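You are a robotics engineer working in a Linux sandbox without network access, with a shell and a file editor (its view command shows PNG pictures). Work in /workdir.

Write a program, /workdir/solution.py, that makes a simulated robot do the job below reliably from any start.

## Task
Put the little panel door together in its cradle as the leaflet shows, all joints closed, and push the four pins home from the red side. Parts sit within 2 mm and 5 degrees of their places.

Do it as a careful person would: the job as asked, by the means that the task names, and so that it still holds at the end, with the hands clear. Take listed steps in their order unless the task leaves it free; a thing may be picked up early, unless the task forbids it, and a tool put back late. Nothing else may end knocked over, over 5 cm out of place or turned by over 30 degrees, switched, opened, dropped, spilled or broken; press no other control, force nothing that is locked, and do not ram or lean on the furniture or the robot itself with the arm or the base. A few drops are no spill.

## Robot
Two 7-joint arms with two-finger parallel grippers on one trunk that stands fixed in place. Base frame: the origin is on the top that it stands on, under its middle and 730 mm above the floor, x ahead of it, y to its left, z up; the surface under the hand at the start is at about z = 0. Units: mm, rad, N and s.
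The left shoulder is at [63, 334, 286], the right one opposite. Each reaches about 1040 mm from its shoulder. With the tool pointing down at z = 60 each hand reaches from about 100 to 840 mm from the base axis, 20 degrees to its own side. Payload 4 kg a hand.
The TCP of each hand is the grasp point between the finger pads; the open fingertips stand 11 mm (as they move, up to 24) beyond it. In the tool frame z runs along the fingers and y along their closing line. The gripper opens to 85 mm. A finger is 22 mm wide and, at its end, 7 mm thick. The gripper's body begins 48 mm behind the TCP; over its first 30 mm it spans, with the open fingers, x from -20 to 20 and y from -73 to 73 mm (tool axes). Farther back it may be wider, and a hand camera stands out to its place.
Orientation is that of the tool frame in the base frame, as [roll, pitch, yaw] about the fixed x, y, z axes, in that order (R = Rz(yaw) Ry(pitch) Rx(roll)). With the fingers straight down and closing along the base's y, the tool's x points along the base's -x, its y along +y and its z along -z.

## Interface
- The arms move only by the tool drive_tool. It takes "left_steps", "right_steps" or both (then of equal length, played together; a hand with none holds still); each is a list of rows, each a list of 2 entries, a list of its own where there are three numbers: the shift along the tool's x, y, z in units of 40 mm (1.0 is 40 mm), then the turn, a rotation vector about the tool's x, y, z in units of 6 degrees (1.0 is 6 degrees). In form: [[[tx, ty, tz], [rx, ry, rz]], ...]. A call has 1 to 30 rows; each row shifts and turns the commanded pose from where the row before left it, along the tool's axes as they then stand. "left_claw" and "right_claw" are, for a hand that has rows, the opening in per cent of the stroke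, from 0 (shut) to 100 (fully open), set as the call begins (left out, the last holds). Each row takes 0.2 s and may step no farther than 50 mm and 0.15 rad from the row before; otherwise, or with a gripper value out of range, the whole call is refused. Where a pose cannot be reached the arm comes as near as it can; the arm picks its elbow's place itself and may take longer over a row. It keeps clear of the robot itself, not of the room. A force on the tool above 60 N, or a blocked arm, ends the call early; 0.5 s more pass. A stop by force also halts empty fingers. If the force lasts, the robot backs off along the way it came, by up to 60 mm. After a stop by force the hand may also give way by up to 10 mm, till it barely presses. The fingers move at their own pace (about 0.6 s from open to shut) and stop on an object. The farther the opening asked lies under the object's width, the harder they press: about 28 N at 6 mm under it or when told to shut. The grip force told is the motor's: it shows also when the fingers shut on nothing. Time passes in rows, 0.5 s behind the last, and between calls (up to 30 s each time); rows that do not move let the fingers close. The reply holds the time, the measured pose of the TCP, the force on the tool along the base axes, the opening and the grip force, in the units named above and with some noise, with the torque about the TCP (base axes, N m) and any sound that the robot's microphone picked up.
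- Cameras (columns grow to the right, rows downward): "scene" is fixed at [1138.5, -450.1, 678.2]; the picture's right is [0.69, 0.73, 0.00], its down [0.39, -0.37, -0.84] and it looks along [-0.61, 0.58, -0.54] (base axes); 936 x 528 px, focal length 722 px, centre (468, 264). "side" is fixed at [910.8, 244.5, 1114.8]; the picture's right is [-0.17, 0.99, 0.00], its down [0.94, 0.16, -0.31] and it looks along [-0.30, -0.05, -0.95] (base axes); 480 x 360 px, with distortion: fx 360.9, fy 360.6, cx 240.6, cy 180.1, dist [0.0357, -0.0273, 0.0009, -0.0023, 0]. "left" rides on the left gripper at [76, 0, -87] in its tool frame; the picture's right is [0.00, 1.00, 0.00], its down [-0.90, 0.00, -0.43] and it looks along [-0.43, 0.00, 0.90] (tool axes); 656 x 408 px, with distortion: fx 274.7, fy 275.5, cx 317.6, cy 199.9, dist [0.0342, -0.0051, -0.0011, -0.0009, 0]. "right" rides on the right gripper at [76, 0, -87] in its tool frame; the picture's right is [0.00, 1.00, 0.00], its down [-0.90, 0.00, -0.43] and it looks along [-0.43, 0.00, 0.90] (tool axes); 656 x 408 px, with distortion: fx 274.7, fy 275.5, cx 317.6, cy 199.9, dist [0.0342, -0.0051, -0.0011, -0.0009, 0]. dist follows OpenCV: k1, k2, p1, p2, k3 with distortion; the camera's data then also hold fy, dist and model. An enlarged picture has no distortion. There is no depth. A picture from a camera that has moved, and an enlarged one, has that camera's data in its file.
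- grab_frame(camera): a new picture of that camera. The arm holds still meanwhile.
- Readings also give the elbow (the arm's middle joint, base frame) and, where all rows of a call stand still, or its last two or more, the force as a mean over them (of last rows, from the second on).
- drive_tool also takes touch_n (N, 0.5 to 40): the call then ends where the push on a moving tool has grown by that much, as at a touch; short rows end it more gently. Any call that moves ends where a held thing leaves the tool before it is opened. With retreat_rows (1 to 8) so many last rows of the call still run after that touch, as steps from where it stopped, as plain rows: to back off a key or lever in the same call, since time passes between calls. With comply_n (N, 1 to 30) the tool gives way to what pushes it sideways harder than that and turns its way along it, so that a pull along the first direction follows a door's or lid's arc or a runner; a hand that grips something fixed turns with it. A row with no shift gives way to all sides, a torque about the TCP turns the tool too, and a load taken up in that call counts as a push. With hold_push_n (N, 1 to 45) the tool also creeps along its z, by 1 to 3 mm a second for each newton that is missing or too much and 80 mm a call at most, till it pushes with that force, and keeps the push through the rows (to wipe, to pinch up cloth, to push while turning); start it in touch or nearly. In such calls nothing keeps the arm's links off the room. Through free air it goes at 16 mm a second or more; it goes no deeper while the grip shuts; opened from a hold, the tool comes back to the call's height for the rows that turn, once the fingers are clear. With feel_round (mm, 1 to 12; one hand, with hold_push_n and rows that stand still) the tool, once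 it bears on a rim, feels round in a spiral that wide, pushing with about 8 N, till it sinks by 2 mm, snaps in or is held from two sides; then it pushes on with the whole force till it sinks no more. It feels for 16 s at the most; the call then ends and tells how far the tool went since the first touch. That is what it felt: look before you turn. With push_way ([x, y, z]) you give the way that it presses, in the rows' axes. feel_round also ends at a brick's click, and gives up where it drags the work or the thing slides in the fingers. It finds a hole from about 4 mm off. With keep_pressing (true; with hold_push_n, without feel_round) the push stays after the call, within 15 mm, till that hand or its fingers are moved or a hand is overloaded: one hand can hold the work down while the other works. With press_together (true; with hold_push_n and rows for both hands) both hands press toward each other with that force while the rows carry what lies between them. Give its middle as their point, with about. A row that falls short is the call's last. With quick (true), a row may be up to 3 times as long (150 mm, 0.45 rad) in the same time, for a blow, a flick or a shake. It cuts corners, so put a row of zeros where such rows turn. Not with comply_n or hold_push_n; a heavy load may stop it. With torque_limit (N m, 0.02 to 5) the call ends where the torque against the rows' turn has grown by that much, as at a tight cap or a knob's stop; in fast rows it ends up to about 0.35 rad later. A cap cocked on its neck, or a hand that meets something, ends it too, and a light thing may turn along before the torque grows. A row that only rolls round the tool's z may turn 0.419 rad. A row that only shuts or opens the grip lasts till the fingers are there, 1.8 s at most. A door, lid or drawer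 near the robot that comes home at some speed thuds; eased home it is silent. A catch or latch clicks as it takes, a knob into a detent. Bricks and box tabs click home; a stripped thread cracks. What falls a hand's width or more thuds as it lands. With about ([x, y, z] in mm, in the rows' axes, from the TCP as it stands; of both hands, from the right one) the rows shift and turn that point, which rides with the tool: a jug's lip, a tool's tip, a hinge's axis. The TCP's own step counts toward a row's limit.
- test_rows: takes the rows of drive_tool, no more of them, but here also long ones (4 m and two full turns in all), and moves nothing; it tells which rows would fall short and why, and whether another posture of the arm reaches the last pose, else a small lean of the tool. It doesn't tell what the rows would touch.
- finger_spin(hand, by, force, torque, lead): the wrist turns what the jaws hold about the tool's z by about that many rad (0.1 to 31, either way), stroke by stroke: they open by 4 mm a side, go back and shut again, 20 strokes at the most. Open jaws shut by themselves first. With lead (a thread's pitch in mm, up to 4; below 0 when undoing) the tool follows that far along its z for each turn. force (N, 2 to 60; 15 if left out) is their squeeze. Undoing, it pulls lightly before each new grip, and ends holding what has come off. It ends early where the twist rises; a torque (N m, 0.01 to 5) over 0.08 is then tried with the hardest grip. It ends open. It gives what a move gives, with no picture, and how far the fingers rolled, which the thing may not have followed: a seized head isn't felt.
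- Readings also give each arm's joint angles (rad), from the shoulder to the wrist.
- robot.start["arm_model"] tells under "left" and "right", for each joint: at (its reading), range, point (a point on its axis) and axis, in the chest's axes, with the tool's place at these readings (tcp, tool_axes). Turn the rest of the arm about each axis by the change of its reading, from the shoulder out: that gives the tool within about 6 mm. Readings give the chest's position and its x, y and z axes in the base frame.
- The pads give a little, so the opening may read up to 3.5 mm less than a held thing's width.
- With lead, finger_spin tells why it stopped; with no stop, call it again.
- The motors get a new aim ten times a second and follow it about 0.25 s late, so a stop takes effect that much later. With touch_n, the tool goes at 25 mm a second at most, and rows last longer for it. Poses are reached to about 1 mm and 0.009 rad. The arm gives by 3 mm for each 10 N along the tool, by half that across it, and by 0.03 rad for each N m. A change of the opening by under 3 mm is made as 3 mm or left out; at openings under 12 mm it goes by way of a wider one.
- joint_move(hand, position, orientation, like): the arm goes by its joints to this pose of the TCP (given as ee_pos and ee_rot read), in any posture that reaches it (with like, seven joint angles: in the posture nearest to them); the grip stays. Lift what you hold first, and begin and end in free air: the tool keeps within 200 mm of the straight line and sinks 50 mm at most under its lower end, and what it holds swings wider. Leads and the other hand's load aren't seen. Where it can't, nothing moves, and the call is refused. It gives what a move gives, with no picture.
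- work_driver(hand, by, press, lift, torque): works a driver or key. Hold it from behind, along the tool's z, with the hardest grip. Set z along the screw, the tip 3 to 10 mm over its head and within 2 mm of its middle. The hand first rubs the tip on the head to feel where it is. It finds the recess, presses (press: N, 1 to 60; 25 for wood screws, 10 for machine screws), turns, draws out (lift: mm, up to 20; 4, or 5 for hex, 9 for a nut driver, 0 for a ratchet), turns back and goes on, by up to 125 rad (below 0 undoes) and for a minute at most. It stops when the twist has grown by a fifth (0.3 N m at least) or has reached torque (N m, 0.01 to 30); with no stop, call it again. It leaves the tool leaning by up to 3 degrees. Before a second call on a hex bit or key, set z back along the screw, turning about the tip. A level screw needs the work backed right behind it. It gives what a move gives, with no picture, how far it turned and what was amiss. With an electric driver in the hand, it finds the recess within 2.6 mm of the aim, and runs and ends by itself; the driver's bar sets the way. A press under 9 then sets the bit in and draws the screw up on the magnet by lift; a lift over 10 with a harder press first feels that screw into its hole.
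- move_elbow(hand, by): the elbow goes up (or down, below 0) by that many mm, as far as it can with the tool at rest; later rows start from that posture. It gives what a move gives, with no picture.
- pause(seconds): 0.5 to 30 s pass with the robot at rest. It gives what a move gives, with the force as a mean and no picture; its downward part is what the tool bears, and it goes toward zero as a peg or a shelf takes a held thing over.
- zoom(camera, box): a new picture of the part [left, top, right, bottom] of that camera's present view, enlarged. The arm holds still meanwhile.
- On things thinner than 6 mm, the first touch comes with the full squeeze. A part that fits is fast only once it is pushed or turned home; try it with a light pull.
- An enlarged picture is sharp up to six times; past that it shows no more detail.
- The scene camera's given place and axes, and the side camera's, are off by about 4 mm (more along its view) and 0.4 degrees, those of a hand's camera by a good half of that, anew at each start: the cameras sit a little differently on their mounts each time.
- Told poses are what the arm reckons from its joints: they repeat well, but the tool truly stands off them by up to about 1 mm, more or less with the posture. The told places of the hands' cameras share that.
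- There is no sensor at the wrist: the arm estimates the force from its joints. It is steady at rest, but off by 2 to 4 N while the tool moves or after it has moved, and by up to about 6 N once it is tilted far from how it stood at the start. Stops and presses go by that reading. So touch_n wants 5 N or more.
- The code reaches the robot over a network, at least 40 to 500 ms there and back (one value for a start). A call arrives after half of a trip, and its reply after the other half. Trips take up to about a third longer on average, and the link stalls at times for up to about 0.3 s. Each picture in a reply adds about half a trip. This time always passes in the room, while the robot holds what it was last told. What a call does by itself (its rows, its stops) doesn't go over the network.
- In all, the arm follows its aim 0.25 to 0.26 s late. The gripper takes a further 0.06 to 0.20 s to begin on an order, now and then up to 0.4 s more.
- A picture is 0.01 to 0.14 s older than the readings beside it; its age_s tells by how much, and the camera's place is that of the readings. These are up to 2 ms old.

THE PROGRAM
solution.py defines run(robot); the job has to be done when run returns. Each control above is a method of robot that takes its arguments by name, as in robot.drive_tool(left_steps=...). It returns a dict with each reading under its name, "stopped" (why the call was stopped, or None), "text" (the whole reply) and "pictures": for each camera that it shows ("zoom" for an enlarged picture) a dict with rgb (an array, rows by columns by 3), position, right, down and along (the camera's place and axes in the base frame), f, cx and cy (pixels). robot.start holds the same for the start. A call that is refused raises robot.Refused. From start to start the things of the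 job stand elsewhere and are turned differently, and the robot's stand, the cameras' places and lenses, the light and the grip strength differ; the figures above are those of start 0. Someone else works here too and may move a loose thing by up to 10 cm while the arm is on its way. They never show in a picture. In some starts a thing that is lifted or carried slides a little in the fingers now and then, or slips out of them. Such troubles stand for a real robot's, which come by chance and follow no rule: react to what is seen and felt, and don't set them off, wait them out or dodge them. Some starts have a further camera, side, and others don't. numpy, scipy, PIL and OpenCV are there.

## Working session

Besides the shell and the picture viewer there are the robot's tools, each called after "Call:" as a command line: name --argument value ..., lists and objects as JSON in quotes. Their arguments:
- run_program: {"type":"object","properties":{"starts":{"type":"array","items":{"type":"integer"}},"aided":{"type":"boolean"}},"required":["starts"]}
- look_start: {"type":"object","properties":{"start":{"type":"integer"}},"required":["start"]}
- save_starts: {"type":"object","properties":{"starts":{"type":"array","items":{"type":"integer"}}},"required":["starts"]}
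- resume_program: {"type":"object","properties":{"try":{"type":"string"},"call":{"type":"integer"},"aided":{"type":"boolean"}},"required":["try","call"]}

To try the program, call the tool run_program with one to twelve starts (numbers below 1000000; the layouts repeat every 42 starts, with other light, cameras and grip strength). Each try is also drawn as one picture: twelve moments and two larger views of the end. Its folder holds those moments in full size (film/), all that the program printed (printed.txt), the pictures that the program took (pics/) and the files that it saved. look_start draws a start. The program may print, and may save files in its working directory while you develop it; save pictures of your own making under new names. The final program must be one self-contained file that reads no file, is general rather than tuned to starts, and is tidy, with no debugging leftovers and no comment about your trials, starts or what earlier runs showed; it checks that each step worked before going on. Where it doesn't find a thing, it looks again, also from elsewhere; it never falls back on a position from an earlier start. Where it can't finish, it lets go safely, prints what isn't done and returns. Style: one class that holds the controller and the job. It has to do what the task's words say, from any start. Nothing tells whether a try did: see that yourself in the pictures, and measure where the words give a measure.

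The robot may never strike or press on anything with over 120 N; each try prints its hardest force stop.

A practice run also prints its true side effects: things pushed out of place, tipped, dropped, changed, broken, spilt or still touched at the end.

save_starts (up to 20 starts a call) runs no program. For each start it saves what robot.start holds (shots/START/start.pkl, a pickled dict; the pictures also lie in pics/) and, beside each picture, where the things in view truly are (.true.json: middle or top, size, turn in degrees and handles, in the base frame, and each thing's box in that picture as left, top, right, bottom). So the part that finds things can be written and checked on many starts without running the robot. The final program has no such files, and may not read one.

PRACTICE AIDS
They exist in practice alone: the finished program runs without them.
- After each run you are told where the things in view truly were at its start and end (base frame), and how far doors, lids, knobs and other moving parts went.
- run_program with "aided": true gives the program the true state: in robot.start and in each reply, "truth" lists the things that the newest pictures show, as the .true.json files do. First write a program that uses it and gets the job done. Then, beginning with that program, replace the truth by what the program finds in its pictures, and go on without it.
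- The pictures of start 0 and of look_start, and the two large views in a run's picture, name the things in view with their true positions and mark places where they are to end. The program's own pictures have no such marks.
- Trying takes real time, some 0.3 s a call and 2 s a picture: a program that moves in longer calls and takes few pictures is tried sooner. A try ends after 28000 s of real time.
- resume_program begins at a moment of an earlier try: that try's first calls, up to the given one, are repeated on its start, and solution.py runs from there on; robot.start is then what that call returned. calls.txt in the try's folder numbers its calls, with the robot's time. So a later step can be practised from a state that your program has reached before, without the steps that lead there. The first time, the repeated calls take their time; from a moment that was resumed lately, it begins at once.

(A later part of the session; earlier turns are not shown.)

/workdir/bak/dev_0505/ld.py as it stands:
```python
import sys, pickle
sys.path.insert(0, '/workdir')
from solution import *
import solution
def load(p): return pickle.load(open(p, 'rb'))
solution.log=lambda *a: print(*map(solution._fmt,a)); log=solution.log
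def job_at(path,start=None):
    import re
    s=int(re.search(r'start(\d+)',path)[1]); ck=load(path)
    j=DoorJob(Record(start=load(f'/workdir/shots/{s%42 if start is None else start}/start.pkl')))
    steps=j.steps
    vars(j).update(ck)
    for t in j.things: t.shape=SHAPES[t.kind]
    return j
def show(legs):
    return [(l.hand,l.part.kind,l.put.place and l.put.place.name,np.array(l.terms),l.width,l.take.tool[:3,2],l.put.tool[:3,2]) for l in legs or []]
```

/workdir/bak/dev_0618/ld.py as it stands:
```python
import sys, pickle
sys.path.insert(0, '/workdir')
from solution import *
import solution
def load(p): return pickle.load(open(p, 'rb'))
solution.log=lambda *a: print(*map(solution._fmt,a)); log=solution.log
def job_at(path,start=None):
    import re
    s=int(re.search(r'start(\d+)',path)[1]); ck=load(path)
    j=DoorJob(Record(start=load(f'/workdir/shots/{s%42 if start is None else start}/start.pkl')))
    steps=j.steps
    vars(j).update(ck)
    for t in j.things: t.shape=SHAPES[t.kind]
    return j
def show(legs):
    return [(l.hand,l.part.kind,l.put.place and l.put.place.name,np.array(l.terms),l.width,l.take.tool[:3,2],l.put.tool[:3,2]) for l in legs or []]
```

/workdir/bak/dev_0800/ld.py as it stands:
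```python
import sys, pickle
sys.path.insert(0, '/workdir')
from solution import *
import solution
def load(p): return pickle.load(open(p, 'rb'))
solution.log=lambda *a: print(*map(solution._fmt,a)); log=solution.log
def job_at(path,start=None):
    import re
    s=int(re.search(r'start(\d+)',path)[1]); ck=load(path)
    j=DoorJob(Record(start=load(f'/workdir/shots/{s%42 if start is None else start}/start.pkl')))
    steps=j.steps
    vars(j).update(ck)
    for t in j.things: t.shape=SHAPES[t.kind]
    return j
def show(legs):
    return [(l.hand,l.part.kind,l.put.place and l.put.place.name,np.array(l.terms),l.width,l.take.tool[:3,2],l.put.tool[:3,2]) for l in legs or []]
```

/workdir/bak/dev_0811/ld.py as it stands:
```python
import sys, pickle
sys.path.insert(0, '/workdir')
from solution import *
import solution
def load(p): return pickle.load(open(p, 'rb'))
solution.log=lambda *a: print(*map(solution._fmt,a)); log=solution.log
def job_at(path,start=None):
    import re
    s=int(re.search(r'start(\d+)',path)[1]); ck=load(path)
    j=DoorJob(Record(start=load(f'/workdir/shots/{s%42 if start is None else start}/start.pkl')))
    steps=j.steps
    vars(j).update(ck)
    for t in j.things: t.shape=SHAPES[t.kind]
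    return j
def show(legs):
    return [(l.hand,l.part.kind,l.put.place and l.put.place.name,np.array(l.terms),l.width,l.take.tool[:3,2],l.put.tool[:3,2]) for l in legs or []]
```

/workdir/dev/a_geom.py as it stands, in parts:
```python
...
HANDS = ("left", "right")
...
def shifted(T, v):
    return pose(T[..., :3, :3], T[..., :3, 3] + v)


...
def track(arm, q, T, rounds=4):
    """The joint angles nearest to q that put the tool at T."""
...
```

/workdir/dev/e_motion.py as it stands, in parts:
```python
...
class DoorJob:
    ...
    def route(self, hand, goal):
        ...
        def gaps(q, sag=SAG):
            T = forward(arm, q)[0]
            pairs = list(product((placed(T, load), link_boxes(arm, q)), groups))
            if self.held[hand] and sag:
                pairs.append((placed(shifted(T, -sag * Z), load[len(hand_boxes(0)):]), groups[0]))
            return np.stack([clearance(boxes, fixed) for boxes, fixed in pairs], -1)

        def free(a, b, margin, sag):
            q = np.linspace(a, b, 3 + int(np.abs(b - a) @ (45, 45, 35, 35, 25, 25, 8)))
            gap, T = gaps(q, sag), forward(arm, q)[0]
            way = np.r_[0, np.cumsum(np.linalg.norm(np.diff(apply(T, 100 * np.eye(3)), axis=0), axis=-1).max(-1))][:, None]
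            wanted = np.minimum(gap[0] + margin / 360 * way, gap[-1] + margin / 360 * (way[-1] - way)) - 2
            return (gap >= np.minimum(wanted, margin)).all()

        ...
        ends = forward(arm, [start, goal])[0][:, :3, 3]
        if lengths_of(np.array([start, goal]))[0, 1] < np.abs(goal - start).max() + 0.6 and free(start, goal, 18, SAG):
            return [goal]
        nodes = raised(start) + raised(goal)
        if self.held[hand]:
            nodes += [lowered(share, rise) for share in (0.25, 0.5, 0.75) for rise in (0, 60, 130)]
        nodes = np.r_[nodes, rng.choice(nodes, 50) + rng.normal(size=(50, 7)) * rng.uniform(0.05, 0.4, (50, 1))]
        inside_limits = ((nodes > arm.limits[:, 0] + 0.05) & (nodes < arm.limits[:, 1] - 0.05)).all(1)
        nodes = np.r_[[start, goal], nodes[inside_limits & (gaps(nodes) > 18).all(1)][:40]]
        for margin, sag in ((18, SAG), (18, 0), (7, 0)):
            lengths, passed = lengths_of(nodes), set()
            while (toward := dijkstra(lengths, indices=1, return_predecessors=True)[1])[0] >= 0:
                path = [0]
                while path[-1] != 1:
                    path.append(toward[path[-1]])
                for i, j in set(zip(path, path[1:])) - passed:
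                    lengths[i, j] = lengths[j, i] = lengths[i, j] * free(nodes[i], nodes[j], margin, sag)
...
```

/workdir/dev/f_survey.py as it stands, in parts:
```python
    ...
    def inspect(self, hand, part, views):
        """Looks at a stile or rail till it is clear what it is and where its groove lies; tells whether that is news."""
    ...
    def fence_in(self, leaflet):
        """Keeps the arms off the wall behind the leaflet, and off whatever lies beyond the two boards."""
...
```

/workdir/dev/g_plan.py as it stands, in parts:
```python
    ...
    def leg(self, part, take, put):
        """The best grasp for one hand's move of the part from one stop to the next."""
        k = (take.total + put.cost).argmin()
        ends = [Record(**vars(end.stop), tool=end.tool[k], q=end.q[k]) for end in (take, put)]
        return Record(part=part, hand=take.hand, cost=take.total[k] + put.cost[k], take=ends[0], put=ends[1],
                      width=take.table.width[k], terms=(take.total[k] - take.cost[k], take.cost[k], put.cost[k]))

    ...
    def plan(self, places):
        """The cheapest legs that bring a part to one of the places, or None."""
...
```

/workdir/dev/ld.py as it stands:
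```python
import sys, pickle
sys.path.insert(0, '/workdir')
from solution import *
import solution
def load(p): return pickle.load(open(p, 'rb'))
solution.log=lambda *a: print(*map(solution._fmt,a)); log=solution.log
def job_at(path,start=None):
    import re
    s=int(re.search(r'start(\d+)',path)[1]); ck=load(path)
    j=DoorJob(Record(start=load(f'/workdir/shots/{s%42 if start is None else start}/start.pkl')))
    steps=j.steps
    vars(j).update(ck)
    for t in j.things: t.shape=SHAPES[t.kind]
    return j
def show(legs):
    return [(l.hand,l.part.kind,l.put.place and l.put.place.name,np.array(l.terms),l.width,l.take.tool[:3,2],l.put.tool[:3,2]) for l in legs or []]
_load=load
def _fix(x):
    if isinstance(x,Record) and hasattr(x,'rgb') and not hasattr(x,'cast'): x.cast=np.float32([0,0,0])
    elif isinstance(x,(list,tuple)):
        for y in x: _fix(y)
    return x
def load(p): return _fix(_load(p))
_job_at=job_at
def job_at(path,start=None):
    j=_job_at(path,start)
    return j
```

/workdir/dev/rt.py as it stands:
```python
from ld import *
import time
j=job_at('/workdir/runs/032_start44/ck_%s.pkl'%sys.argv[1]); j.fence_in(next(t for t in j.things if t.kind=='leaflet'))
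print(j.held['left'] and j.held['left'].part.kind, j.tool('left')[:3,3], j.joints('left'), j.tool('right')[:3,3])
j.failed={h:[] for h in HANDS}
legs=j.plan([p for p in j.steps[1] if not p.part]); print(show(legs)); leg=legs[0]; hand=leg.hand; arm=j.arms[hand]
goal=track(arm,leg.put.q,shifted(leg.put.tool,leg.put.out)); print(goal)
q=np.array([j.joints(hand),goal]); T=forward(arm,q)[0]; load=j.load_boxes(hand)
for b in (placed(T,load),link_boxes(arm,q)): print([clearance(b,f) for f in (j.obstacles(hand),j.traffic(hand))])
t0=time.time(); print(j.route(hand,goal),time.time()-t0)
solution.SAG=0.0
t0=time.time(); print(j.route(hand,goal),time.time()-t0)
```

```bash
cd /workdir && cat dev/h_job.py | sed -n 1,330p
```

```text
    # ------------------------------------------------------------ measuring a part

    def overview(self, centre, radius):
        """A view from the scene camera, enlarged round the ball that is given."""
        robot = [placed(self.tool(hand), hand_boxes(self.opening(hand))) for hand in HANDS]
        robot += [link_boxes(self.arms[hand], self.joints(hand)) for hand in HANDS]
        picture = self.zoom("scene", camera_pose(self.lens["scene"]), centre, radius)
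        return view_of(picture, self.mount_fix["scene"], self.casts["scene"][0], np.concatenate(robot))

    def register(self, view, parts):
        """Corrects the scene camera's pose by these parts in its view; tells whether they show well enough."""
        seen, screens, at_door = [thing(part.kind, part.T) for part in parts], self.screens(*parts), parts[0] is self.cradle
        for shift, angle in ((2, 0.15),) if self.registered and at_door else ((9, 0.4), (3, 0.4)):
            fit(seen, [view], screens, freedom(shift, angle))
        share, amount = edge_support(seen, [view], screens)
        log("  scene", step_to(parts[0].T, seen[0].T), share, amount)
        shown = share > 0.55 and amount > 60
        if shown or at_door:
            view.T = parts[0].T @ inverse(seen[0].T) @ view.T
        if shown and at_door:
            self.mount_fix["scene"], self.registered = inverse(view.told) @ view.T, True
        return shown

    def measure(self, hand, part, views, freedoms):
        """Fits a part in or near the hand; one that is held may also have swung or sunk far between the pads."""
        screens, hold, tool = self.screens(part), self.held[hand], self.tool(hand)
        dbg = part.T
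        keep("sight", (views, part.kind, part.T, [(t.kind, t.T) for t in self.things if t is not part], self.tool(hand), freedoms))
        part.share = refit([part], views, screens, freedoms, 0.8)
        if hold and part.share < 0.66 and len(views) > 1:
            pads, sinking = tool @ pose(p=8 * Z), tool[2, 1] * tool[:3, 1] - Z
            tried = [thing(part.kind, shifted(pads @ pose(turn(angle * DEG * Y)) @ inverse(pads) @ part.T, drop * sinking))
                     for angle, drop in product(range(-60, 61, 20), (0, SAG))]
            for seen, free in product(tried, self.slides(hand, 9, 2)):
                fit([seen], views, screens, free)
                seen.share = edge_support([seen], views, screens)[0]
            best = max(tried, key=lambda seen: seen.share)
            log("  wide", part.share, best.share, step_to(part.T, best.T))
            if best.share > max(part.share + 0.08, 0.6):
                part.T, part.share = best.T, best.share
        if part.kind == "pin" and colour_support(part, views, screens) < -0.35:
            part.share = 0.0
        log("  part", step_to(dbg, part.T), [edge_support([part], [v], self.screens(part)) for v in views])
        for dbg, v in zip(("own", "far"), views): picture(dbg, v, self.things)
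        if hold:
            hold.in_tool = inverse(tool) @ part.T

    def check_load(self, hand):
        """Measures the part in the hand, and the board that is nearest to it."""
        part = self.held[hand].part
        board, middle = self.nearest_board(part.T), part.T[:3, 3]
        own, far = self.shoot(hand, middle, part.shape.radius + 45), self.overview(middle - 40 * Z, part.shape.radius + 110)
        self.follow(board, [own])
        self.measure(hand, part, [own] + [far] * (self.register(far, [board]) or self.registered), self.slides(hand, 4, 12))

    def sight(self, hand, part, place, freedoms):
        """Measures the door, and a part at or near its place in it; returns the views, or None if the door is not there."""
        door = [self.cradle, *self.placed_parts()]
        middle, radius, screens = part.T[:3, 3], part.shape.radius + 45, self.screens(*door)
        own = self.shoot(hand, middle, radius)
        far = self.overview((middle + self.stop_at(place).T[:3, 3]) / 2, radius + 50)
        blind = self.registered and edge_support(door, [own], screens)[1] < 40
        views = [own, far] if blind else [own]
        dbg = self.cradle.T
        share = refit(door, views, screens, NUDGED, 0.6)
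        log("  door", step_to(dbg, self.cradle.T), edge_support(door, views, screens), blind)
        if share > DOUBTFUL and not blind and self.register(far, door):
            views.append(far)
        elif min(share, edge_support(door, [own, far], screens)[0]) < DOUBTFUL:
            picture("own", own, self.things), picture("far", far, self.things)
            return None
        if door[1:]:
            fit(door[1:], views, self.screens(*door[1:]),
                freedom((0.4, 0.3, 0.15), (0.4, 0.05, 0.1), self.cradle.T[:3, :3]), search=False)
        self.measure(hand, part, views, freedoms)
        return views

    def depth_in(self, hand, place):
        """How deep the held pin is in its hole, allowing for how far the door has leant or slid away before it."""
        stop, door = self.stop_at(place), self.placed_parts()
        seen, at = [thing(part.kind, part.T) for part in door], stop.T[:3, 3]
        views = [self.shoot(hand, at, 75)] + [self.overview(at, 120)] * self.registered
        keep("depth", (views, [(t.kind, t.T) for t in door], self.screens(*door), at, self.cradle.T))
        share = refit(seen, views, self.screens(*door), [freedom((0.4, slide, 0.5), (lean, 0.05, lean / 4), self.cradle.T[:3, :3])
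                                                         for slide, lean in ((0.5, 0.3), (1.5, 2.2), (5, 2.2))], 1)
        off = self.held[hand].part.T[:3, 3] - apply(seen[0].T @ inverse(door[0].T), at)
        log("  depth", place.depth - off @ unit(stop.out), "nominal", place.depth - (self.held[hand].part.T[:3, 3] - at) @ unit(stop.out), share, truths(self)[:80])
        return place.depth - off @ unit(stop.out) if share > DOUBTFUL else 0.0

    def slides(self, hand, *sizes):
        """Freedoms of a part between the hand's pads, each by so many mm and degrees."""
        return [freedom((size, 0.4, size), (0.4, size, 0.4), self.tool(hand)[:3, :3]) for size in sizes]

    def nearest_as(self, part, T):
        """The pose that stands for T by the part's symmetry and is nearest to the part's own."""
        if part.kind == "pin":
            return pose(turn(np.cross(part.T[:3, 2], T[:3, 2])) @ part.T[:3, :3], T[:3, 3])
        return min((T @ same for same in part.shape.same), key=lambda option: apart(option, part.T)[1])

    def offsets(self, part, place):
        """How far the part's ends stand proud of their places, and how far they lie aside of its way in."""
        stop = self.stop_at(place)
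        size = np.abs(part.shape.corners).max(0)
        ends = np.array([-1, 1])[:, None] * size * (size == size.max())
        off = apply(part.T, ends) - apply(self.nearest_as(part, stop.T), ends)
        proud = off @ unit(stop.out)
        return proud, np.linalg.norm(off - proud[:, None] * unit(stop.out), axis=1)

    def misfit(self, part, place, short=0.0):
        """How far the part's ends lie, at the most, from where they belong that far short of its place."""
        proud, aside = self.offsets(part, place)
        return max(np.abs(proud - short).max(), 0.5 * (aside.max() - 1.5))

    # ------------------------------------------------------------ taking and leaving

    def settle(self, hand, T):
        """Takes out what the joints' friction has left of a move to T."""
        for _ in range(3):
            distance, angle = apart(self.tool(hand), T)
            if distance > 0.35 or angle > 0.003:
                self.move(hand, between(self.tool(hand), T, 0.8 if distance < 1.5 else 1), 10)

    def advance(self, hand, T, pace, force):
        """Goes toward T at pace mm a row till the push has grown by force, and eases off; returns the distance left."""
        distance, angle = apart(self.tool(hand), T)
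        rows = int(np.ceil(max(distance / pace, angle / 0.05, 1)))
        finished = self.drive(hand, between(self.tool(hand), T, np.arange(1, rows + 1) / rows), touch_n=force)
        left = apart(self.tool(hand), T)[0]
        log("    advance", finished, left, self.force(hand), self.opening(hand))
        if finished and left > 2:
            self.drive(hand, between(T, self.tool(hand), [0.3, 0.6, 0.9]), start=T)
        return left

    def roomy_opening(self, hand, part, T, width):
        """The widest opening at which the hand can come to T or leave it."""
        fixed, way = self.obstacles(hand, part), T @ pose(p=-np.arange(0, 70, 15)[:, None] * Z)
        openings = width + np.arange(7, 24, 2)
        gaps = np.array([clearance(placed(way, hand_boxes(opening)), fixed).min() for opening in openings])
        return openings[gaps >= min(gaps[0] - 0.3, 3)].max()

    def holding(self, hand):
        """Whether the part is still between the fingers."""
        return bool(self.held[hand]) and self.opening(hand) > 0.4 * self.held[hand].width

    def gripping(self, hand):
        """Whether the part is held by the faces that were meant."""
        return bool(self.held[hand]) and abs(self.opening(hand) - self.held[hand].width) < 3.5

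    def release(self, hand):
        """Opens the hand and draws it back along its axis."""
        hold, self.held[hand] = self.held[hand], None
        self.set_opening(hand, self.roomy_opening(hand, hold.part, self.tool(hand), max(hold.width, self.opening(hand))))
        self.move(hand, self.tool(hand) @ pose(p=-BACK * Z), 20)

    def look_again(self, hand, part, enough):
        """Measures the part from the open hand behind it; tells whether it still lies about where it did."""
        views, screens = [self.shoot(hand, part.T[:3, 3], part.shape.radius + 25)], self.screens(part)
        dbg = part.T
        keep("hover", (views, part.kind, part.T, screens))
        angle = min(1 / DEG / part.shape.radius, 3)
        share = refit([part], views, screens, [freedom((s, s, 0.7), (angle, angle, s * angle)) for s in (2, 5)], 0.65)
        log("hover", part.kind, step_to(dbg, part.T), share, edge_support([part], views, screens)[1], colour_support(part, views, screens))
        picture("hover", views[0], self.things)
        if share > max(enough - 0.09 * self.doubts, 0.35):
            return True
        self.doubts += 1
        self.forget(part)
        return False

    def take(self, leg):
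        """Grasps the part and lifts it clear; tells whether it is in the hand."""
        hand, part, giver = leg.hand, leg.part, other_hand(leg.hand)
        if not leg.take.aloft:
            self.use(hand)
        if not self.travel(hand, leg.take.tool @ pose(p=-BACK * Z), leg.take.q):
            return False
        self.set_opening(hand, leg.width + 45)
        grasp = inverse(self.nearest_as(part, leg.take.T)) @ leg.take.tool
        if not self.look_again(hand, part, 0.58):
            return False
        self.set_opening(hand, self.roomy_opening(hand, part, part.T @ grasp, leg.width))
        self.advance(hand, part.T @ grasp @ pose(p=-45 * Z), 5, 12)
        if not self.look_again(hand, part, 0.42):
            self.move(hand, part.T @ grasp @ pose(p=-BACK * Z), 20)
            return False
        seen, T = part.T, part.T @ grasp
        self.settle(hand, T @ pose(p=-45 * Z))
        if self.advance(hand, T, 4, 10) < 4:
            self.set_opening(hand, 0)
        log("closed", step_to(T, self.tool(hand)), self.opening(hand), self.force(hand))
        in_tool = inverse(self.tool(hand)) @ seen
        in_tool[1, 3] = (inverse(T) @ seen)[1, 3]
        self.held[hand] = Record(part=part, in_tool=in_tool, width=leg.width)
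        if not self.gripping(hand):
            missed = not self.holding(hand)
            self.release(hand)
            if missed:
                self.forget(part)
            return False
        if leg.take.aloft:
            self.release(giver)
            self.park(giver)
        part.out, self.doubts = None, 0
        self.move(hand, shifted(self.tool(hand), leg.take.out), 12)
        return self.gripping(hand)

    def tool_for(self, hand, T):
        """The tool's pose that holds its part at T."""
        return self.nearest_as(self.held[hand].part, T) @ inverse(self.held[hand].in_tool)

    def set_down(self, leg):
        """Lays the part on a board, feeling for it, and with a panel for its stand's slot; tells whether it is there."""
        hand, part, board = leg.hand, leg.part, self.nearest_board(leg.put.T)
        on_board = inverse(board.T) @ leg.put.T
        self.check_load(hand)
        rest = board.T @ on_board
        for aside in (0, 1.5, -1.5) if part.kind == "panel" else (0,):
            T = self.tool_for(hand, rest @ pose(p=aside * Y))
            self.move(hand, shifted(T, 45 * Z))
            self.settle(hand, shifted(T, 45 * Z))
            if self.advance(hand, shifted(T, 6 * Z), 3, 8) < 3:
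                self.advance(hand, shifted(T, -4 * Z), 1, 6)
                break
            log("RETRY rest")
        if not self.holding(hand):
            return False
        self.release(hand)
        part.T = shifted(leg.put.after @ inverse(leg.put.T) @ self.nearest_as(part, rest), (part.T - rest)[:3, 3] * (1, 1, 0))
        return True

    def put_down(self, hand):
        """Frees the hand: lays its part on a board, or failing that lowers it onto what is under it."""
        if self.holding(hand) and not self.gripping(hand):
            self.move(hand, shifted(self.tool(hand), 45 * Z), 10)
            self.check_load(hand)
        for leg in self.plan_aside(self.held[hand].part, [self.present_hold(hand)]) if self.holding(hand) else ():
            if self.travel(hand, shifted(leg.put.tool, leg.put.out), leg.put.q) and self.set_down(leg):
                return
        if self.holding(hand):
            self.advance(hand, shifted(self.tool(hand), -self.tool(hand)[2, 3] * Z), 5, 6)
        self.release(hand)

    def easiest(self, runs, tolls, fixed, opening, least):
        """Of runs of tool poses, the easiest that leaves the hand that much room: its hand, number, posture and cost."""
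        free = np.nonzero(clearance(placed(runs, hand_boxes(opening)), fixed, 5).min(1) > least)[0]
        options = [Record(hand=hand, number=i, q=q, cost=cost + tolls[i]) for hand in HANDS if len(free)
                   for i, q, cost in zip(free, *self.reach(hand, runs[free], fixed))]
        return min(options, key=lambda option: option.cost, default=Record(number=0, cost=np.inf))

    def ways_to_drag(self, part):
        """Spots on the part's top with level shifts and turns about them, first those that make it easiest to pick up.

        A panel is turned by the fingers; another part only swivels where it would brush against something.
        """
        fixed, start, body, rated = self.screens(part), part.T, part.shape.boxes[-(part.kind == "panel")], []
        size, shares, panel = body[3, :3], np.linspace(0, 1, 7)[:, None], part.kind == "panel"
        for offset, length, k in product((0,) if panel else (0, 0.4, -0.4, 0.8, -0.8), (45, 90), range(12)):
            spot = apply(start, body[:3, 3] + offset * size * (size == size.max()))
            spot, way = spot + Z * (size / np.maximum(np.abs(start[2, :3]), 0.01)).min(), length * turn(k * 30 * DEG * Z) @ X
            for angle in (0, 20, -20, 40, -40):
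                path = pose(turn(shares * angle * DEG * Z), spot + shares * way) @ shifted(start, -spot)
                gaps = clearance(placed(shifted(path, 3 * Z), part.shape.boxes), fixed)
                if gaps.min() > min(gaps[0], 0) - 1 - abs(angle) / 5 and gaps[-1] > min(gaps[0], 0) - 1:
                    part.T = path[-1]
                    ease = self.plan_scoop(part).cost if panel else min(
                        take.total[take.tool[:, 2, 2] < -0.62].min(initial=np.inf) for take in self.takes(part))
                    rated.append((min(ease, 30 + np.linalg.norm(part.T[:3, 3]) / 20) + length / 60 + abs(angle) / 10
                                  + 2 * abs(offset) + self.off_table(part.T[:3, 3]) / 10, spot, way, angle * DEG * panel))
                    if not panel:
                        break
        part.T = start
        return [entry[1:] for entry in sorted(rated, key=lambda entry: entry[0])]

    def drag(self, part):
        """Draws a part that cannot be picked up to a better place, under the tips of the fingers."""
        leans = np.array([(0, 0, 0)] + [lean * DEG * turn(k * 30 * DEG * Z) @ X for lean in (20, 38) for k in range(12)])
        turns, opening = (turn(leans)[:, None] @ pointing_down(np.arange(12) * 30 * DEG)).reshape(-1, 3, 3), 0.0
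        if part.kind == "panel":
            along, opening = part.T[:3, 2], 60.0
            turns = np.array([frame(turn(lean * DEG * along) @ (along[2] * along - Z), sign * along)
                              for lean, sign in product((0, 20, -20, 38, -38), (1, -1))])
        shares = np.linspace(0, 1, 16)[:, None]
        for spot, way, angle in self.ways_to_drag(part):
            moves = pose(turn(1.5 * angle * shares * Z), spot + 1.15 * shares * way) @ pose(p=-spot)
            runs = moves @ pose(turns, spot - fingertip(opening) * turns[:, :, 2])[:, None]
            runs = np.concatenate([shifted(runs[:, :1], 60 * Z), runs, shifted(runs[:, -1:], 60 * Z)], 1)
            best = self.easiest(runs[:, [0, 1, 4, 7, 10, 13, 16, 17]], 10 * turns[:, 2, 2], self.obstacles("left", part), opening, 3)
            log("DRAG", part.kind, spot, way, angle / DEG, best.cost)
            if np.isfinite(best.cost):
                hand, (start, *run, _) = best.hand, runs[best.number]
                self.use(hand)
                self.set_opening(hand, opening)
                if self.travel(hand, start, best.q):
                    self.advance(hand, shifted(run[0], -12 * Z), 3, 6)
                    spy(self, "drag", spot)
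                    self.drive(hand, run, start=run[0], hold_push_n=8, push_way=list(-run[0][2, :3]))
                    log("  dragged", self.reading["stopped"], self.tool(hand)[:3, 3] - run[0][:3, 3], self.force(hand))
                    spy(self, "drag", spot)
                    self.move(hand, shifted(self.tool(hand), 60 * Z), 15)
                    part.T = shifted(part.T, way)
                    return

    def backstops(self, panel, end):
        """Paths along which a level panel can be pushed by this end till its other end lies flat against a side face."""
        ahead, shares = end[:3, 2], np.linspace(0, 1, 8)[:, None]
        corners = apply(end, [(side * 45.6, 0, PANEL_LENGTH) for side in (-1, 1)])
        for B, k, sign in product(boxes_of([self.cradle, *self.boards]), (0, 1), (1, -1)):
            inward = sign * B[:3, k]
            if end[2, 1] < 0.997 or ahead @ inward < np.cos(30 * DEG) or abs(end[2, 3] - B[2, 3]) > B[3, 2] - 1:
                continue
            corner = corners[(corners @ inward).argmax()]
            length = ((B[:3, 3] - corner) @ inward - B[3, k]) / (ahead @ inward)
            angle, pivot = np.arcsin(np.cross(ahead, inward)[2]), corner + length * ahead
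            path = np.r_[shifted(end, shares * length * ahead), pose(turn(shares * angle * Z), pivot) @ shifted(end, -corner)]
            touch = apply(path[-1], [(x, 0, PANEL_LENGTH) for x in (-12, 12)] + [(0, 0, PANEL_LENGTH)])
            touch[2] += (pivot - touch[2]) * (abs(angle) > 5 * DEG)
            if (-4 < length < 130 and np.abs((touch - B[:3, 3]) @ B[:3, 1 - k]).max() < B[3, 1 - k]
                    and clearance(placed(shifted(path @ inverse(end) @ panel.T, 3 * Z), panel.shape.boxes),
                                  self.screens(panel)).min() > -4):
                yield path, abs(length) / 50 + 8 * abs(angle)

    def plan_scoop(self, panel):
        """The best way to tip a flat panel up: with a finger well under a raised end, or against a backstop."""
        ways, tolls, fixed = [], [], self.obstacles("left", panel)
        for end in (end for end in panel.T @ PANEL_ENDS if end[2, 1] > 0):
            options = [(np.repeat([end], 16, 0), slope, 7.0, 8 * slope) for slope in (25 * DEG, 38 * DEG)]
            options += [(path, 68 * DEG, 2.0, 4 + toll) for path, toll in self.backstops(panel, end)]
            for (path, slope, bite, toll), aside, roll in product(options, (0, 10, -10), (0, np.pi)):
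                ways.append((path @ pose(p=aside * X), slope, roll, bite))
```

```bash
cd /workdir && cat dev/h_job.py | sed -n 330,640p; cat dev/y_debug.py dev/z_run.py
```

```text
                ways.append((path @ pose(p=aside * X), slope, roll, bite))
                tolls.append(toll + abs(aside) / 5)
        runs = np.array([scooping(*way)[[0, 0, 1, 4, 8, 12, 16, 20, 26, 32, 38, -1]] for way in ways])
        runs[:, 0] = runs[:, 0] @ pose(p=-BACK * Z)
        best = self.easiest(runs, np.array(tolls), fixed, SCOOP_OPENING, -1.0)
        best.way = ways[best.number]
        return best

    def scoop(self, panel, plan):
        """Picks up a panel that lies too flat for a grasp; tells whether it is in the hand."""
        hand, (path, slope, roll, bite), before = plan.hand, plan.way, panel.T
        log("SCOOP", hand, plan.cost, path[0, :3, 3], path[0, :3, 2], path[-1, :3, 3], path[-1, :3, 2], slope / DEG, bite)
        self.use(hand)
        self.set_opening(hand, SCOOP_OPENING)
        start = scooping(*plan.way)[0]
        if not (self.travel(hand, start @ pose(p=-BACK * Z), plan.q) and self.look_again(hand, panel, 0.45)):
            return False
        short = (panel.T @ inverse(before) @ path[0] - path[0])[:3, 3] @ path[0, :3, 2]
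        start = shifted(start, min(short, 0) * path[0, :3, 2])
        self.move(hand, start @ pose(p=-10 * Z), 15)
        bite += 4.5 - self.advance(hand, start @ pose(p=6 * Z), 1, 5)
        tools = scooping(path, slope, roll, bite)
        log("  bite", bite, short, self.force(hand))
        spy(self, "scoop", panel.T[:3, 3], 110)
        self.drive(hand, tools[:25], touch_n=20)
        log("  third", self.reading["stopped"], self.force(hand))
        spy(self, "scoop", panel.T[:3, 3], 110)
        self.drive(hand, tools[25:], touch_n=20)
        spy(self, "scoop", panel.T[:3, 3], 110)
        self.set_opening(hand, 0)
        in_tool = pose(p=((inverse(start) @ panel.T)[0, 3], 0, 42))
        self.held[hand] = Record(part=panel, in_tool=in_tool, width=13.8)
        log("  scooped", self.opening(hand), self.reading["stopped"], in_tool[:3, 3])
        if not self.gripping(hand):
            self.release(hand)
            return False
        self.move(hand, shifted(self.tool(hand), 70 * Z), 12)
        return True

    # ------------------------------------------------------------ fitting

    def line_up(self, hand, place, short, offset=0 * X):
        """The tool's pose that holds its part that far short of the place."""
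        stop = self.stop_at(place)
        return self.tool_for(hand, shifted(stop.T, short * unit(stop.out) + self.cradle.T[:3, :3] @ offset))

    def check_hold(self, hand, place):
        """Measures the door and the part in the hand; tells whether the part can go in as it is held."""
        part = self.held[hand].part
        views = self.sight(hand, part, place, self.slides(hand, 4, 12))
        if not views:
            self.find_door(hand)
            return False
        if family(part.kind) == "rail":
            best, lead = identify(part, views, self.screens(part))
            log("  identity", best.kind, apart(best.T, part.T)[1], lead)
            if lead > 1.2 and revise(part, best):
                self.held[hand].in_tool = inverse(self.tool(hand)) @ part.T
                return False
        room = clearance(placed(self.line_up(hand, place, 0), hand_boxes(self.opening(hand) + 5)),
                         self.obstacles(hand))
        log("  room", room)
        return part.share > DOUBTFUL and room > -2.5

    def push_home(self, hand, place, offset):
        """One try at lowering the held part into its place; tells whether it is in."""
        part = self.held[hand].part
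        for short, pace, checked in ((place.depth - 10, 1.2, place.yields), (6, 4, False), (-7, 1, True)):
            left = self.advance(hand, self.line_up(hand, place, short, offset * (1, short > 6, 1)), pace, 12)
            if not self.gripping(hand) or left > 3 and short > 6:
                return False
            if checked:
                seen = self.sight(hand, part, place, self.slides(hand, 1.5, 5))
                log("  misfit", short, self.misfit(part, place, max(short, 0)))
                if not seen or self.misfit(part, place, max(short, 0)) > 5.5:
                    return False
        return True

    def wiggle(self, hand):
        """Circles a little in the plane of the door, so that a pin that has caught finds its way."""
        angle = np.arange(1, 19)[:, None] * 45 * DEG
        circles = np.minimum(0.9 + 0.1 * angle, 14.2 - angle) * (np.cos(angle) * self.cradle.T[:3, 0] + np.sin(angle) * Z)
        self.drive(hand, shifted(self.tool(hand), circles), touch_n=10)

    def push_pin(self, hand, place, offset):
        """One try at pushing the held pin in, by strokes that the door can follow if it binds; tells whether it is in."""
        deep, before = 0.0, -STROKE
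        while before + 3 < deep < place.depth - 3 and self.gripping(hand):
            aim = min(deep + STROKE, place.depth + 2.5)
            self.advance(hand, self.line_up(hand, place, place.depth - aim, offset), 1.2, 7)
            before, deep = deep, self.depth_in(hand, place)
            if deep < min(aim - 3, place.depth - 1.2):
                self.wiggle(hand)
                deep = self.depth_in(hand, place)
        return max(before, deep) > 7.5

    def viewpoints(self, hand, place):
        """Takes a camera to one spot after another from where it sees the place from the red side; yields its hand."""
        outward, distance = 1 if place.T[0, 3] > 0 else -1, 200 + SHAPES[place.kind].radius
        for hand, aside in product((hand, other_hand(hand)), (0.6, -0.6, 0.2)):
            self.use(hand)
            toward = self.cradle.T[:3, :3] @ (aside * outward, -0.45 if place.kind == "pin" else -1, 1)
            if self.face(hand, self.stop_at(place).T[:3, 3], distance, toward):
                yield hand

    def seated(self, hands, place, part, limits):
        """Checks that the part sits home, by a limit for a first look and one for later looks, taken by these hands."""
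        place.part, axes = part, self.stop_at(place).T[:3, :3]
        freedoms = [freedom(1.5, 1 / DEG / part.shape.radius), freedom((0.8, 0.8, 8), 1.5 / DEG / part.shape.radius, axes),
                    freedom(6, 4 / DEG / part.shape.radius)]
        for look, hand in zip(range(4), hands):
            part.T, part.share = self.stop_at(place).T, 0.0
            if not self.sight(hand, part, place, freedoms):
                self.find_door(hand)
            log("RESULT", place.name, part.share, self.misfit(part, place), self.offsets(part, place), truths(self))
            if part.share > DOUBTFUL and self.misfit(part, place) < limits[look > 0]:
                part.T = self.stop_at(place).T
                return True
            if part.share > DOUBTFUL and look:
                break
        return False

    def press(self, part, place):
        """Gives a pin that stands proud one stroke with the shut fingers, if there is a way; returns the hand."""
        stop, proud = self.stop_at(place), self.offsets(part, place)[0].mean()
        self.least_room = ROOMS[0]
        best = min((self.access(hand, part, stop, Record(table=PRESSES, total=PRESSES.cost)) for hand in HANDS),
                   key=lambda access: access.total.min())
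        hand, tool, out = best.hand, best.tool[best.total.argmin()], unit(stop.out)
        log("PRESS", place.name, hand, proud, best.total, tool[:3, 2])
        if not np.isfinite(best.total.min()):
            return hand
        self.use(hand)
        self.set_opening(hand, 0)
        if self.travel(hand, shifted(tool, stop.out), best.q[best.total.argmin()]):
            self.move(hand, shifted(tool, (proud + 4) * out), 15)
            self.settle(hand, shifted(tool, (proud + 4) * out))
            self.advance(hand, shifted(tool, (max(proud, 3) - STROKE) * out), 1, 9)
            spy(self, "press")
            self.move(hand, shifted(tool, stop.out), 10)
        else:
            self.failed[hand].append(tool)
        return hand

    def secure(self, hand, place, part):
        """Tells whether the part is home, after pressing it if it is a pin; else it counts as loose or lost."""
        strokes = 0
        while not self.seated(chain([hand], self.viewpoints(hand, place)), place, part,
                              (1.3, 2.0) if part.kind != "pin" else (0.7, 0.7 + 0.3 * min(strokes, 3))):
            place.part = None
            if part.share < DOUBTFUL:
                self.forget(part)
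                return False
            if part.kind != "pin" or self.offsets(part, place)[1].max() > 6 or (strokes := strokes + 1) > 5:
                part.out = self.stop_at(place).out
                return False
            hand = self.press(part, place)
        if family(part.kind) == "rail":
            self.use(hand)
            if self.inspect(hand, part, []):
                place.part, part.out = None, self.stop_at(place).out
                return False
            part.T = self.stop_at(place).T
        return True

    def insert(self, leg):
        """Lines the part up with its place and pushes it home, feeling to either side where it does not go in."""
        hand, part, place, lengthwise = leg.hand, leg.part, leg.put.place, 0.0
        if not self.check_hold(hand, place):
            return False
        for aside in (0, 0, 1.1, -1.1, 2.2, -2.2):
            self.advance(hand, self.line_up(hand, place, place.depth + 4), 5, 10)
            before = self.cradle.T
            if not (self.gripping(hand) and self.sight(hand, part, place, self.slides(hand, 1.2, 5)) and part.share > DOUBTFUL):
                break
            self.slid += max(apart(before, self.cradle.T)[0] - 2, 0)
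            if self.slid > SLIDE:
                break
            offset = aside * np.cross(place.out, X) + lengthwise * X
            self.settle(hand, self.line_up(hand, place, place.depth + 4, offset))
            if (self.push_pin if part.kind == "pin" else self.push_home)(hand, place, offset):
                self.release(hand)
                return self.secure(hand, place, part)
            log("RETRY", place.name)
            spy(self, place.name)
            if not self.gripping(hand):
                break
            if place is self.steps[0][0]:    # an end that has caught on the cradle's stop stands high
                lengthwise -= np.clip(25 * part.T[2, 0] * (part.T[:3, 0] @ self.cradle.T[:3, 0]), -1, 1)
            self.withdraw(hand, place, 10)
        if self.holding(hand):
            self.withdraw(hand, place, HOVER)
        return False

    def withdraw(self, hand, place, clear):
        """Draws the held part straight out till it is that far clear of its way in."""
        stop = self.stop_at(place)
        out = unit(stop.out)
        way = place.depth + clear - (self.held[hand].part.T - stop.T)[:3, 3] @ out
        self.move(hand, shifted(self.tool(hand), max(way, 0) * out), 5)

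    # ------------------------------------------------------------ the job

    def carry_out(self, leg):
        """Does one leg; tells whether it went as planned."""
        hand, put = leg.hand, leg.put
        if not (self.held[hand] or self.take(leg)):
            return False
        if not (self.travel(hand, shifted(put.tool, put.out), put.q) and self.gripping(hand)):
            return False
        if put.aloft:
            self.check_load(hand)
        return put.aloft or (self.insert(leg) if put.place else self.set_down(leg))

    def recover(self, leg):
        """After a leg that went wrong: finds the part again if it has moved or slipped in the hand."""
        part, place = leg.part, leg.put.place
        last_seen = part.T[:3, 3]
        for hand in HANDS:
            if self.held[hand] and not self.gripping(hand):
                log("SLIPPED", part.kind, part.T[:3, 3], self.opening(hand))
                self.put_down(hand)
                if place and self.misfit(part, place) < place.depth + HOVER + 10:
                    self.secure(hand, place, part)
                else:
                    self.forget(part)
        if among(part, self.things):
            self.failed[leg.hand] += [leg.put.tool if self.held[leg.hand] else leg.take.tool]
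        else:
            self.search(last_seen, [family(part.kind)])

    def fill(self, step):
        """Fills the places of one step."""
        tries, self.reviewed = 6 + 4 * len(step), False
        while places := [place for place in step if not place.part]:
            if (tries := tries - 1) < 0 or self.slid > SLIDE:
                raise Stuck("the " + places[0].name + " does not go in")
            legs = self.plan(places) or self.make_room(places)
            log("PLAN", places[0].name, [(l.hand, l.put.place and l.put.place.name, np.array(l.terms), l.width, l.take.tool[:3, 2], l.put.tool[:3, 2]) for l in legs], self.least_room, self.reading["time"])
            failed = next((leg for leg in legs if not self.carry_out(leg)), None)
            if failed:
                log("FAILED", failed.part.kind)
                self.recover(failed)
            checkpoint(self, places[0].name)

    def make_room(self, places):
        """Where no plan is open: puts down what is held, moves a part that is in the way, or looks at the parts anew."""
        for hand in HANDS:
            if self.held[hand]:
                self.put_down(hand)
                return []
        for other in (other for place in places for other in self.blockers(place)):
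            if legs := self.plan_aside(other, self.takes(other)):
                return legs
        name = family(places[0].kind)
        wanted = [part for part in self.loose_parts() if any(place.kind == part.kind for place in places)]
        wanted.sort(key=lambda part: -part.T[2, 3])
        for part, other in product(wanted, self.loose_parts()):
            if other is not part and other.kind != "panel" and apart(part.T, other.T)[0] < 250:
                self.forget(other)
                freed = any(np.isfinite(take.cost).any() for take in self.takes(part))
                self.things.append(other)
                if freed and (legs := self.plan_aside(other, self.takes(other))):
                    return legs
        if wanted and name == "panel" and np.isfinite((plan := self.plan_scoop(wanted[0])).cost):
            if self.scoop(wanted[0], plan):
                return []
        elif wanted and self.reviewed:
            self.drag(wanted[0])
        self.reviewed = True
        near = (wanted or [self.boards[name in ("rail", "panel")]])[0].T[:3, 3]
        self.things = [t for t in self.things if family(t.kind) != name or not among(t, self.loose_parts())]
        if not self.search(near, [name]):
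            raise Stuck("cannot find the " + places[0].name)
        return []

    def check_pins(self):
        """Looks at each pin once more; tells whether all sit home."""
        nearer, places = self.nearer_hand(self.cradle.T[:3, 3]), self.steps[-2] + self.steps[-1]
        return all([self.secure(hand, place, place.part) for place in places
                    for hand in islice(self.viewpoints(nearer, place), 1)])

    def assemble(self):
        for _ in range(3):
            for step in self.steps:
                self.fill(step)
            if self.check_pins():
                return
        raise Stuck("the pins do not stay home")

    def finish(self):
        """Puts down what the hands still hold and takes them clear."""
        for hand in HANDS:
            if self.held[hand]:
                self.put_down(hand)
        for hand in HANDS:
            self.park(hand)

    def run(self):
        try:
            if not self.things:
                self.survey()
                checkpoint(self, "survey")
            self.assemble()
            print("The door is assembled and pinned.")
        except (Stuck, self.robot.Refused) as trouble:
            print(f"Stopped: {trouble}. Not done:",
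                  ", ".join(place.name for step in self.steps for place in step if not place.part))
        self.finish()


import pickle as _pk, os as _os, time as _tm
np.set_printoptions(precision=2, suppress=True, linewidth=200, legacy="1.25")
_KEPT, _CALLS, _N, _LIMIT = {}, [0], [0], [1100]
def _fmt(a):
    if isinstance(a, (float, np.floating)): return "%.2f" % a
    if isinstance(a, (list, tuple)): return "(" + " ".join(map(_fmt, a)) + ")"
    if isinstance(a, np.ndarray) and a.shape == (6,): return _fmt(a[:3]) + _fmt(a[3:] / DEG)
    if isinstance(a, np.ndarray) and a.ndim == 1: return "[" + " ".join("%.1f" % v for v in a) + "]"
    return str(a)
def log(*a):
    with open("log.txt", "a") as f: f.write("%d " % _CALLS[0] + " ".join(map(_fmt, a)) + "\n")
def _strip(x):
    if isinstance(x, Record) and hasattr(x, "rgb"): return Record(**{**vars(x), "cache": {}})
    if isinstance(x, (list, tuple)): return type(x)(map(_strip, x))
    return x
def keep(key, x):
    _N[0] += 1
    _pk.dump(_strip(x), open("%s_%03d.pkl" % (key, _CALLS[0]), "wb"))
def picture(tag, v, things):
    im = v.rgb.copy()
    for t in things:
        line = outline(v, t, boxes_of([o for o in things if o is not t]))
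        for u in line.uv: cv2.circle(im, tuple(np.round(u * 8).astype(int)), 7, (0, 255, 255) if t.kind in GRASPS else (60, 60, 255), -1, cv2.LINE_AA, 3)
    cv2.imwrite("o_%03d_%s.jpg" % (_CALLS[0], tag), im[..., ::-1])
def spy(job, tag, centre=None, radius=170):
    p = job.scene; C = camera_pose(p)
    c = apply(inverse(C), apply(job.cradle.T, (0, 0, 130)) if centre is None else centre)
    m = p["f"] * c[:2] / c[2] + (p["cx"], p["cy"]); h = p["f"] * radius / c[2] * np.array((1.5, 1))
    size = np.array(p["rgb"].shape[1::-1]); h = np.minimum(h, size / 2); m = np.clip(m, h, size - h)
    cv2.imwrite("s_%03d_%s.jpg" % (_CALLS[0], tag.replace(" ", "_")), job.robot.zoom(camera="scene", box=list(np.r_[m - h, m + h]))["pictures"]["zoom"]["rgb"][..., ::-1])
def checkpoint(job, name):
    log("CHECKPOINT", name, job.reading["time"])
    _pk.dump({k: _strip(v) for k, v in vars(job).items() if k != "robot"} | {"reading": {k: v for k, v in job.reading.items() if k != "pictures"}}, open("ck_%d.pkl" % _CALLS[0], "wb"))
_TRUTH = []
def truths(job):
    rows = [(family(t["name"]), np.array(t.get("centre", t.get("top")), float), t.get("tilt"), t.get("yaw")) for t in _TRUTH]
    c = [r for r in rows if r[0] == "cradle"]
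    if not c: return ""
    F = inverse(pose(job.cradle.T[:3, :3], c[0][1] - 32 * Z))
    return " ".join("%s%s/%s" % (n[:2], np.round(apply(F, p)).astype(int).tolist(), t) for n, p, t, _ in rows if n != "cradle" and np.linalg.norm(apply(F, p)[:2] / (150, 70)) < 1.2).replace(", ", ",")
_JOB, _TOLD = [], set()
def _watch():
    job = _JOB[0]
    if not job.things or not job.placed_parts() and job.missing(): return
    for t in _TRUTH:
        fam, c = family(t["name"]), np.array(t.get("centre", t.get("top")))
        if fam in ("stile", "rail", "pin", "panel", "cradle"):
            d = min([np.linalg.norm((o.T[:3, 3] - c) * (1, 1, fam != "cradle")) for o in job.things if family(o.kind) == fam] + [999])
            if d > 7 and (fam, *c) not in _TOLD and not any(h and family(h.part.kind) == fam for h in job.held.values()):
                _TOLD.add((fam, *c)); log("TRUTH-OFF", t["name"], c, t.get("yaw"), t.get("tilt"), d)
class _Counted:
    def __init__(s, robot): s._r = robot; s.start = robot.start; s.Refused = robot.Refused
    def __getattr__(s, n):
        f = getattr(s._r, n)
        def call(**k):
            _CALLS[0] += 1
            if _CALLS[0] > _LIMIT[0]: raise SystemExit("too many calls")
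            try: r = f(**k)
            except s.Refused as e:
                log("REFUSED", n, e); raise
            if r.get("truth"):
                _TRUTH[:] = r["truth"]; _watch()
            if r.get("stopped") and "touch_n" not in k: log("STOPPED", n, r["stopped"])
            return r
        return call
def make_job(robot):
    robot = _Counted(robot)
    if robot.start["time"] > 0:
        path = [l for l in open("/workdir/resume.txt").read().split() if "_start%s/" % _os.getcwd().split("start")[-1] in l][-1]
        path, _, budget = path.partition(":")
        job = DoorJob.__new__(DoorJob); job.slid = 0.0; job.doubts = 0; job.casts = {c: [0 * X] for c in ("left", "right", "scene")}; vars(job).update(_pk.load(open(path, "rb"))); job.robot = robot; job.reading = robot.start
        _CALLS[0] = int(path.split("_")[-1][:-4])
        _LIMIT[0] = _CALLS[0] + int(budget or 130)
        for t in job.things: t.shape = SHAPES[t.kind]
        job.fence_in(next(t for t in job.things if t.kind == "leaflet"))
        _JOB.append(job)
        return job, True
    job = DoorJob(robot); job.scene = robot.start["pictures"]["scene"]
    _JOB.append(job)
    return job, False
def run(robot):
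    job, resumed = make_job(robot)
    job.run()
    job.look("left", job.cradle.T[:3, 3] + 120 * Z, 200, 400); log("END", job.reading["time"], truths(job)); job.park("left"); spy(job, "end")
```

```bash
cd /workdir/dev && python3 rt.py 168; python3 rt.py 240
```

```text
end rail [622.2 192.6  94.5] [ 0.37  0.68  0.06  2.13 -0.35 -0.45  0.11] [ 400.4 -589.8  419.9]
[('left', 'end rail', 'second end rail', array([0., 0., 0.]), 36.0, array([ 0.7 , -0.05, -0.71]), array([ 0.68,  0.21, -0.71]))]
[ 1.17  0.75 -0.02  1.46  0.94  1.09  1.13]
[array([14.38, 25.  ]), array([20.85, 25.  ])]
[array([25., 25.]), array([25., 25.])]
None 2.5699894428253174
None 2.881925106048584
end rail [446.2 382.6  85.2] [-0.49  0.59  0.09  2.11 -0.94  0.75  2.46] [ 400.4 -589.8  419.9]
[('left', 'end rail', None, array([0.  , 0.  , 0.64]), 36.0, array([ 0.23, -0.46, -0.86]), array([ 0.33,  0.37, -0.87])), ('right', 'end rail', 'first end rail', array([1.44, 1.41, 0.  ]), 36.0, array([ 0.57,  0.65, -0.5 ]), array([ 0.48,  0.15, -0.87]))]
[ 0.41  0.59 -0.07  1.87  0.86  0.74 -1.98]
[array([ 8.45, 25.  ]), array([ 7.84, 25.  ])]
[array([25., 25.]), array([25., 25.])]
None 2.2907297611236572
None 1.928968906402588
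```

```bash
cd /workdir/dev && cat > rt2.py <<'E'
from ld import *
import time, inspect, textwrap
j=job_at('/workdir/runs/032_start44/ck_%s.pkl'%sys.argv[1]); j.fence_in(next(t for t in j.things if t.kind=='leaflet'))
j.failed={h:[] for h in HANDS}
legs=j.plan([p for p in j.steps[1] if not p.part]); leg=legs[0]; hand=leg.hand; arm=j.arms[hand]
goal=track(arm,leg.put.q,shifted(leg.put.tool,leg.put.out))
src=textwrap.dedent(inspect.getsource(DoorJob.route))
src=src.replace("    nodes = np.r_[[start, goal], nodes[inside","    print(np.c_[nodes,inside_limits,gaps(nodes)][:24]); print('start',gaps(start[None]),'goal',gaps(goal[None]), (inside_limits & (gaps(nodes) > 18).all(1)).sum())\n    nodes = np.r_[[start, goal], nodes[inside")
src=src.replace("    return None","    print([int(free(start,n,7,0)) for n in nodes[2:]]); print([int(free(n,goal,7,0)) for n in nodes[2:]]); q=np.linspace(start,nodes[2],12); print(gaps(q,0))\n    return None")
ns=dict(vars(solution)); exec(src,ns); print(ns['route'](j,hand,goal))
for t in j.things: print(t.kind,t.T[:3,3])
print(j.walls[:, :3,3])
E
python3 rt2.py 168
```

```text
[[  0.4    0.6    0.1    2.12  -0.38  -0.36   0.14   1.    14.55  25.    25.    25.    17.8 ]
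 [  0.47   0.5    0.18   2.1   -0.44  -0.23   0.2    1.    17.96  25.    25.    25.    17.86]
 [  0.81   0.35   0.62   2.    -0.5    0.1    0.25   1.    25.    25.    25.    25.    25.  ]
 [  0.37   0.58   0.06   2.13  -0.35  -0.45   0.11   1.     6.12  25.    25.    25.     1.72]
 [  0.37   0.43   0.06   2.13  -0.35  -0.45   0.11   1.    25.    25.    25.    25.    25.  ]
 [  0.37   0.13   0.06   2.13  -0.35  -0.45   0.11   1.    25.    25.    25.    25.    25.  ]
 [  0.37   0.1    0.     1.3    0.     1.6    0.11   1.    25.    25.    25.    25.    25.  ]
 [  1.17   0.71  -0.03   1.43   0.92   1.14   1.19   1.    25.    25.    25.    25.    25.  ]
 [  1.16   0.66  -0.05   1.38   0.89   1.21   1.27   1.    25.    25.    25.    25.    25.  ]
 [  1.15   0.59  -0.07   1.21   0.84   1.38   1.45   1.    25.    25.    25.    25.    25.  ]
 [  1.17   0.65  -0.02   1.46   0.94   1.09   1.13   1.    25.    25.    25.    25.    25.  ]
 [  1.17   0.5   -0.02   1.46   0.94   1.09   1.13   1.    25.    25.    25.    25.    25.  ]
 [  1.17   0.2   -0.02   1.46   0.94   1.09   1.13   1.    25.    25.    25.    25.    25.  ]
 [  1.17   0.1    0.     1.3    0.     1.6    1.13   1.    25.    25.    25.    25.    25.  ]
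 [  0.21   0.58  -0.18   1.96   0.11   0.07   0.45   1.    25.    25.    25.    25.    23.78]
 [  0.17   0.47  -0.22   1.9    0.06   0.25   0.49   1.    25.    25.    25.    25.    25.  ]
 [  0.19   0.35  -0.2    1.79  -0.02   0.47   0.55   1.    25.    25.    25.    25.    25.  ]
 [  0.43   0.58  -0.18   1.72   0.27   0.53   0.87   1.    10.53  25.    25.    25.    22.47]
 [  0.39   0.5   -0.23   1.64   0.24   0.7    0.91   1.    25.    25.    25.    25.    25.  ]
 [  0.36   0.43  -0.28   1.51   0.21   0.9    0.95   1.    25.    25.    25.    25.    25.  ]
 [  0.83   0.62  -0.07   1.55   0.56   0.83   1.08   1.   -16.03  25.    25.    25.     2.04]
 [  0.8    0.55  -0.11   1.47   0.52   0.98   1.16   1.     9.4   25.    25.    25.    25.  ]
 [  0.78   0.5   -0.15   1.33   0.48   1.16   1.25   1.    25.    25.    25.    25.    25.  ]
 [  0.37   0.35  -0.37   1.46   0.23   0.79   0.92   1.    25.    25.    25.    25.    25.  ]]
start [[14.38 20.85 25.   25.    4.9 ]] goal [[25. 25. 25. 25.  5.]] 47
[0, 0, 0, 0, 0, 0, 0, 0, 0, 0, 0, 0, 0, 0, 0, 0, 0, 0, 0, 0, 0, 0, 0, 0, 0, 0, 0, 0, 0, 0, 0, 0, 0, 0, 0, 0, 0, 0, 0, 0]
[0, 0, 1, 1, 1, 1, 1, 1, 1, 1, 1, 0, 0, 0, 0, 0, 1, 1, 1, 0, 1, 0, 1, 1, 1, 1, 1, 0, 1, 1, 1, 0, 1, 1, 1, 1, 0, 0, 0, 1]
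[[14.38 20.85 25.   25.  ]
 [11.22 25.   25.   25.  ]
 [ 9.04 25.   25.   25.  ]
 [ 6.97 25.   25.   25.  ]
 [ 5.64 25.   25.   25.  ]
 [10.07 25.   25.   25.  ]
 [10.25 25.   25.   25.  ]
 [22.08 25.   25.   25.  ]
 [25.   25.   25.   25.  ]
 [25.   25.   25.   25.  ]
 [25.   25.   25.   25.  ]
 [25.   25.   25.   25.  ]]
None
cradle [453.39  12.52  -1.05]
leaflet [238.39 228.32   0.72]
rail board [658.53 236.24   0.58]
stile board [ 246.5  -205.59   -0.1 ]
stile [453.36  12.94  57.08]
stile [ 258.18 -195.9    27.51]
pin [ 163.93 -163.02   16.4 ]
pin [ 160.79 -289.57   16.16]
pin [ 191.96 -219.45   16.6 ]
pin [ 332.03 -119.91   15.43]
panel [688.9  262.89  77.97]
panel [707.1  140.16  78.6 ]
end rail [623.06 192.49  75.26]
end rail [465.55 344.8   10.9 ]
centre rail [453.39  12.91 134.08]
[[-154.9   626.98    0.72]
 [-196.81 -680.96   -0.83]
 [1101.84  711.61    1.31]]
```

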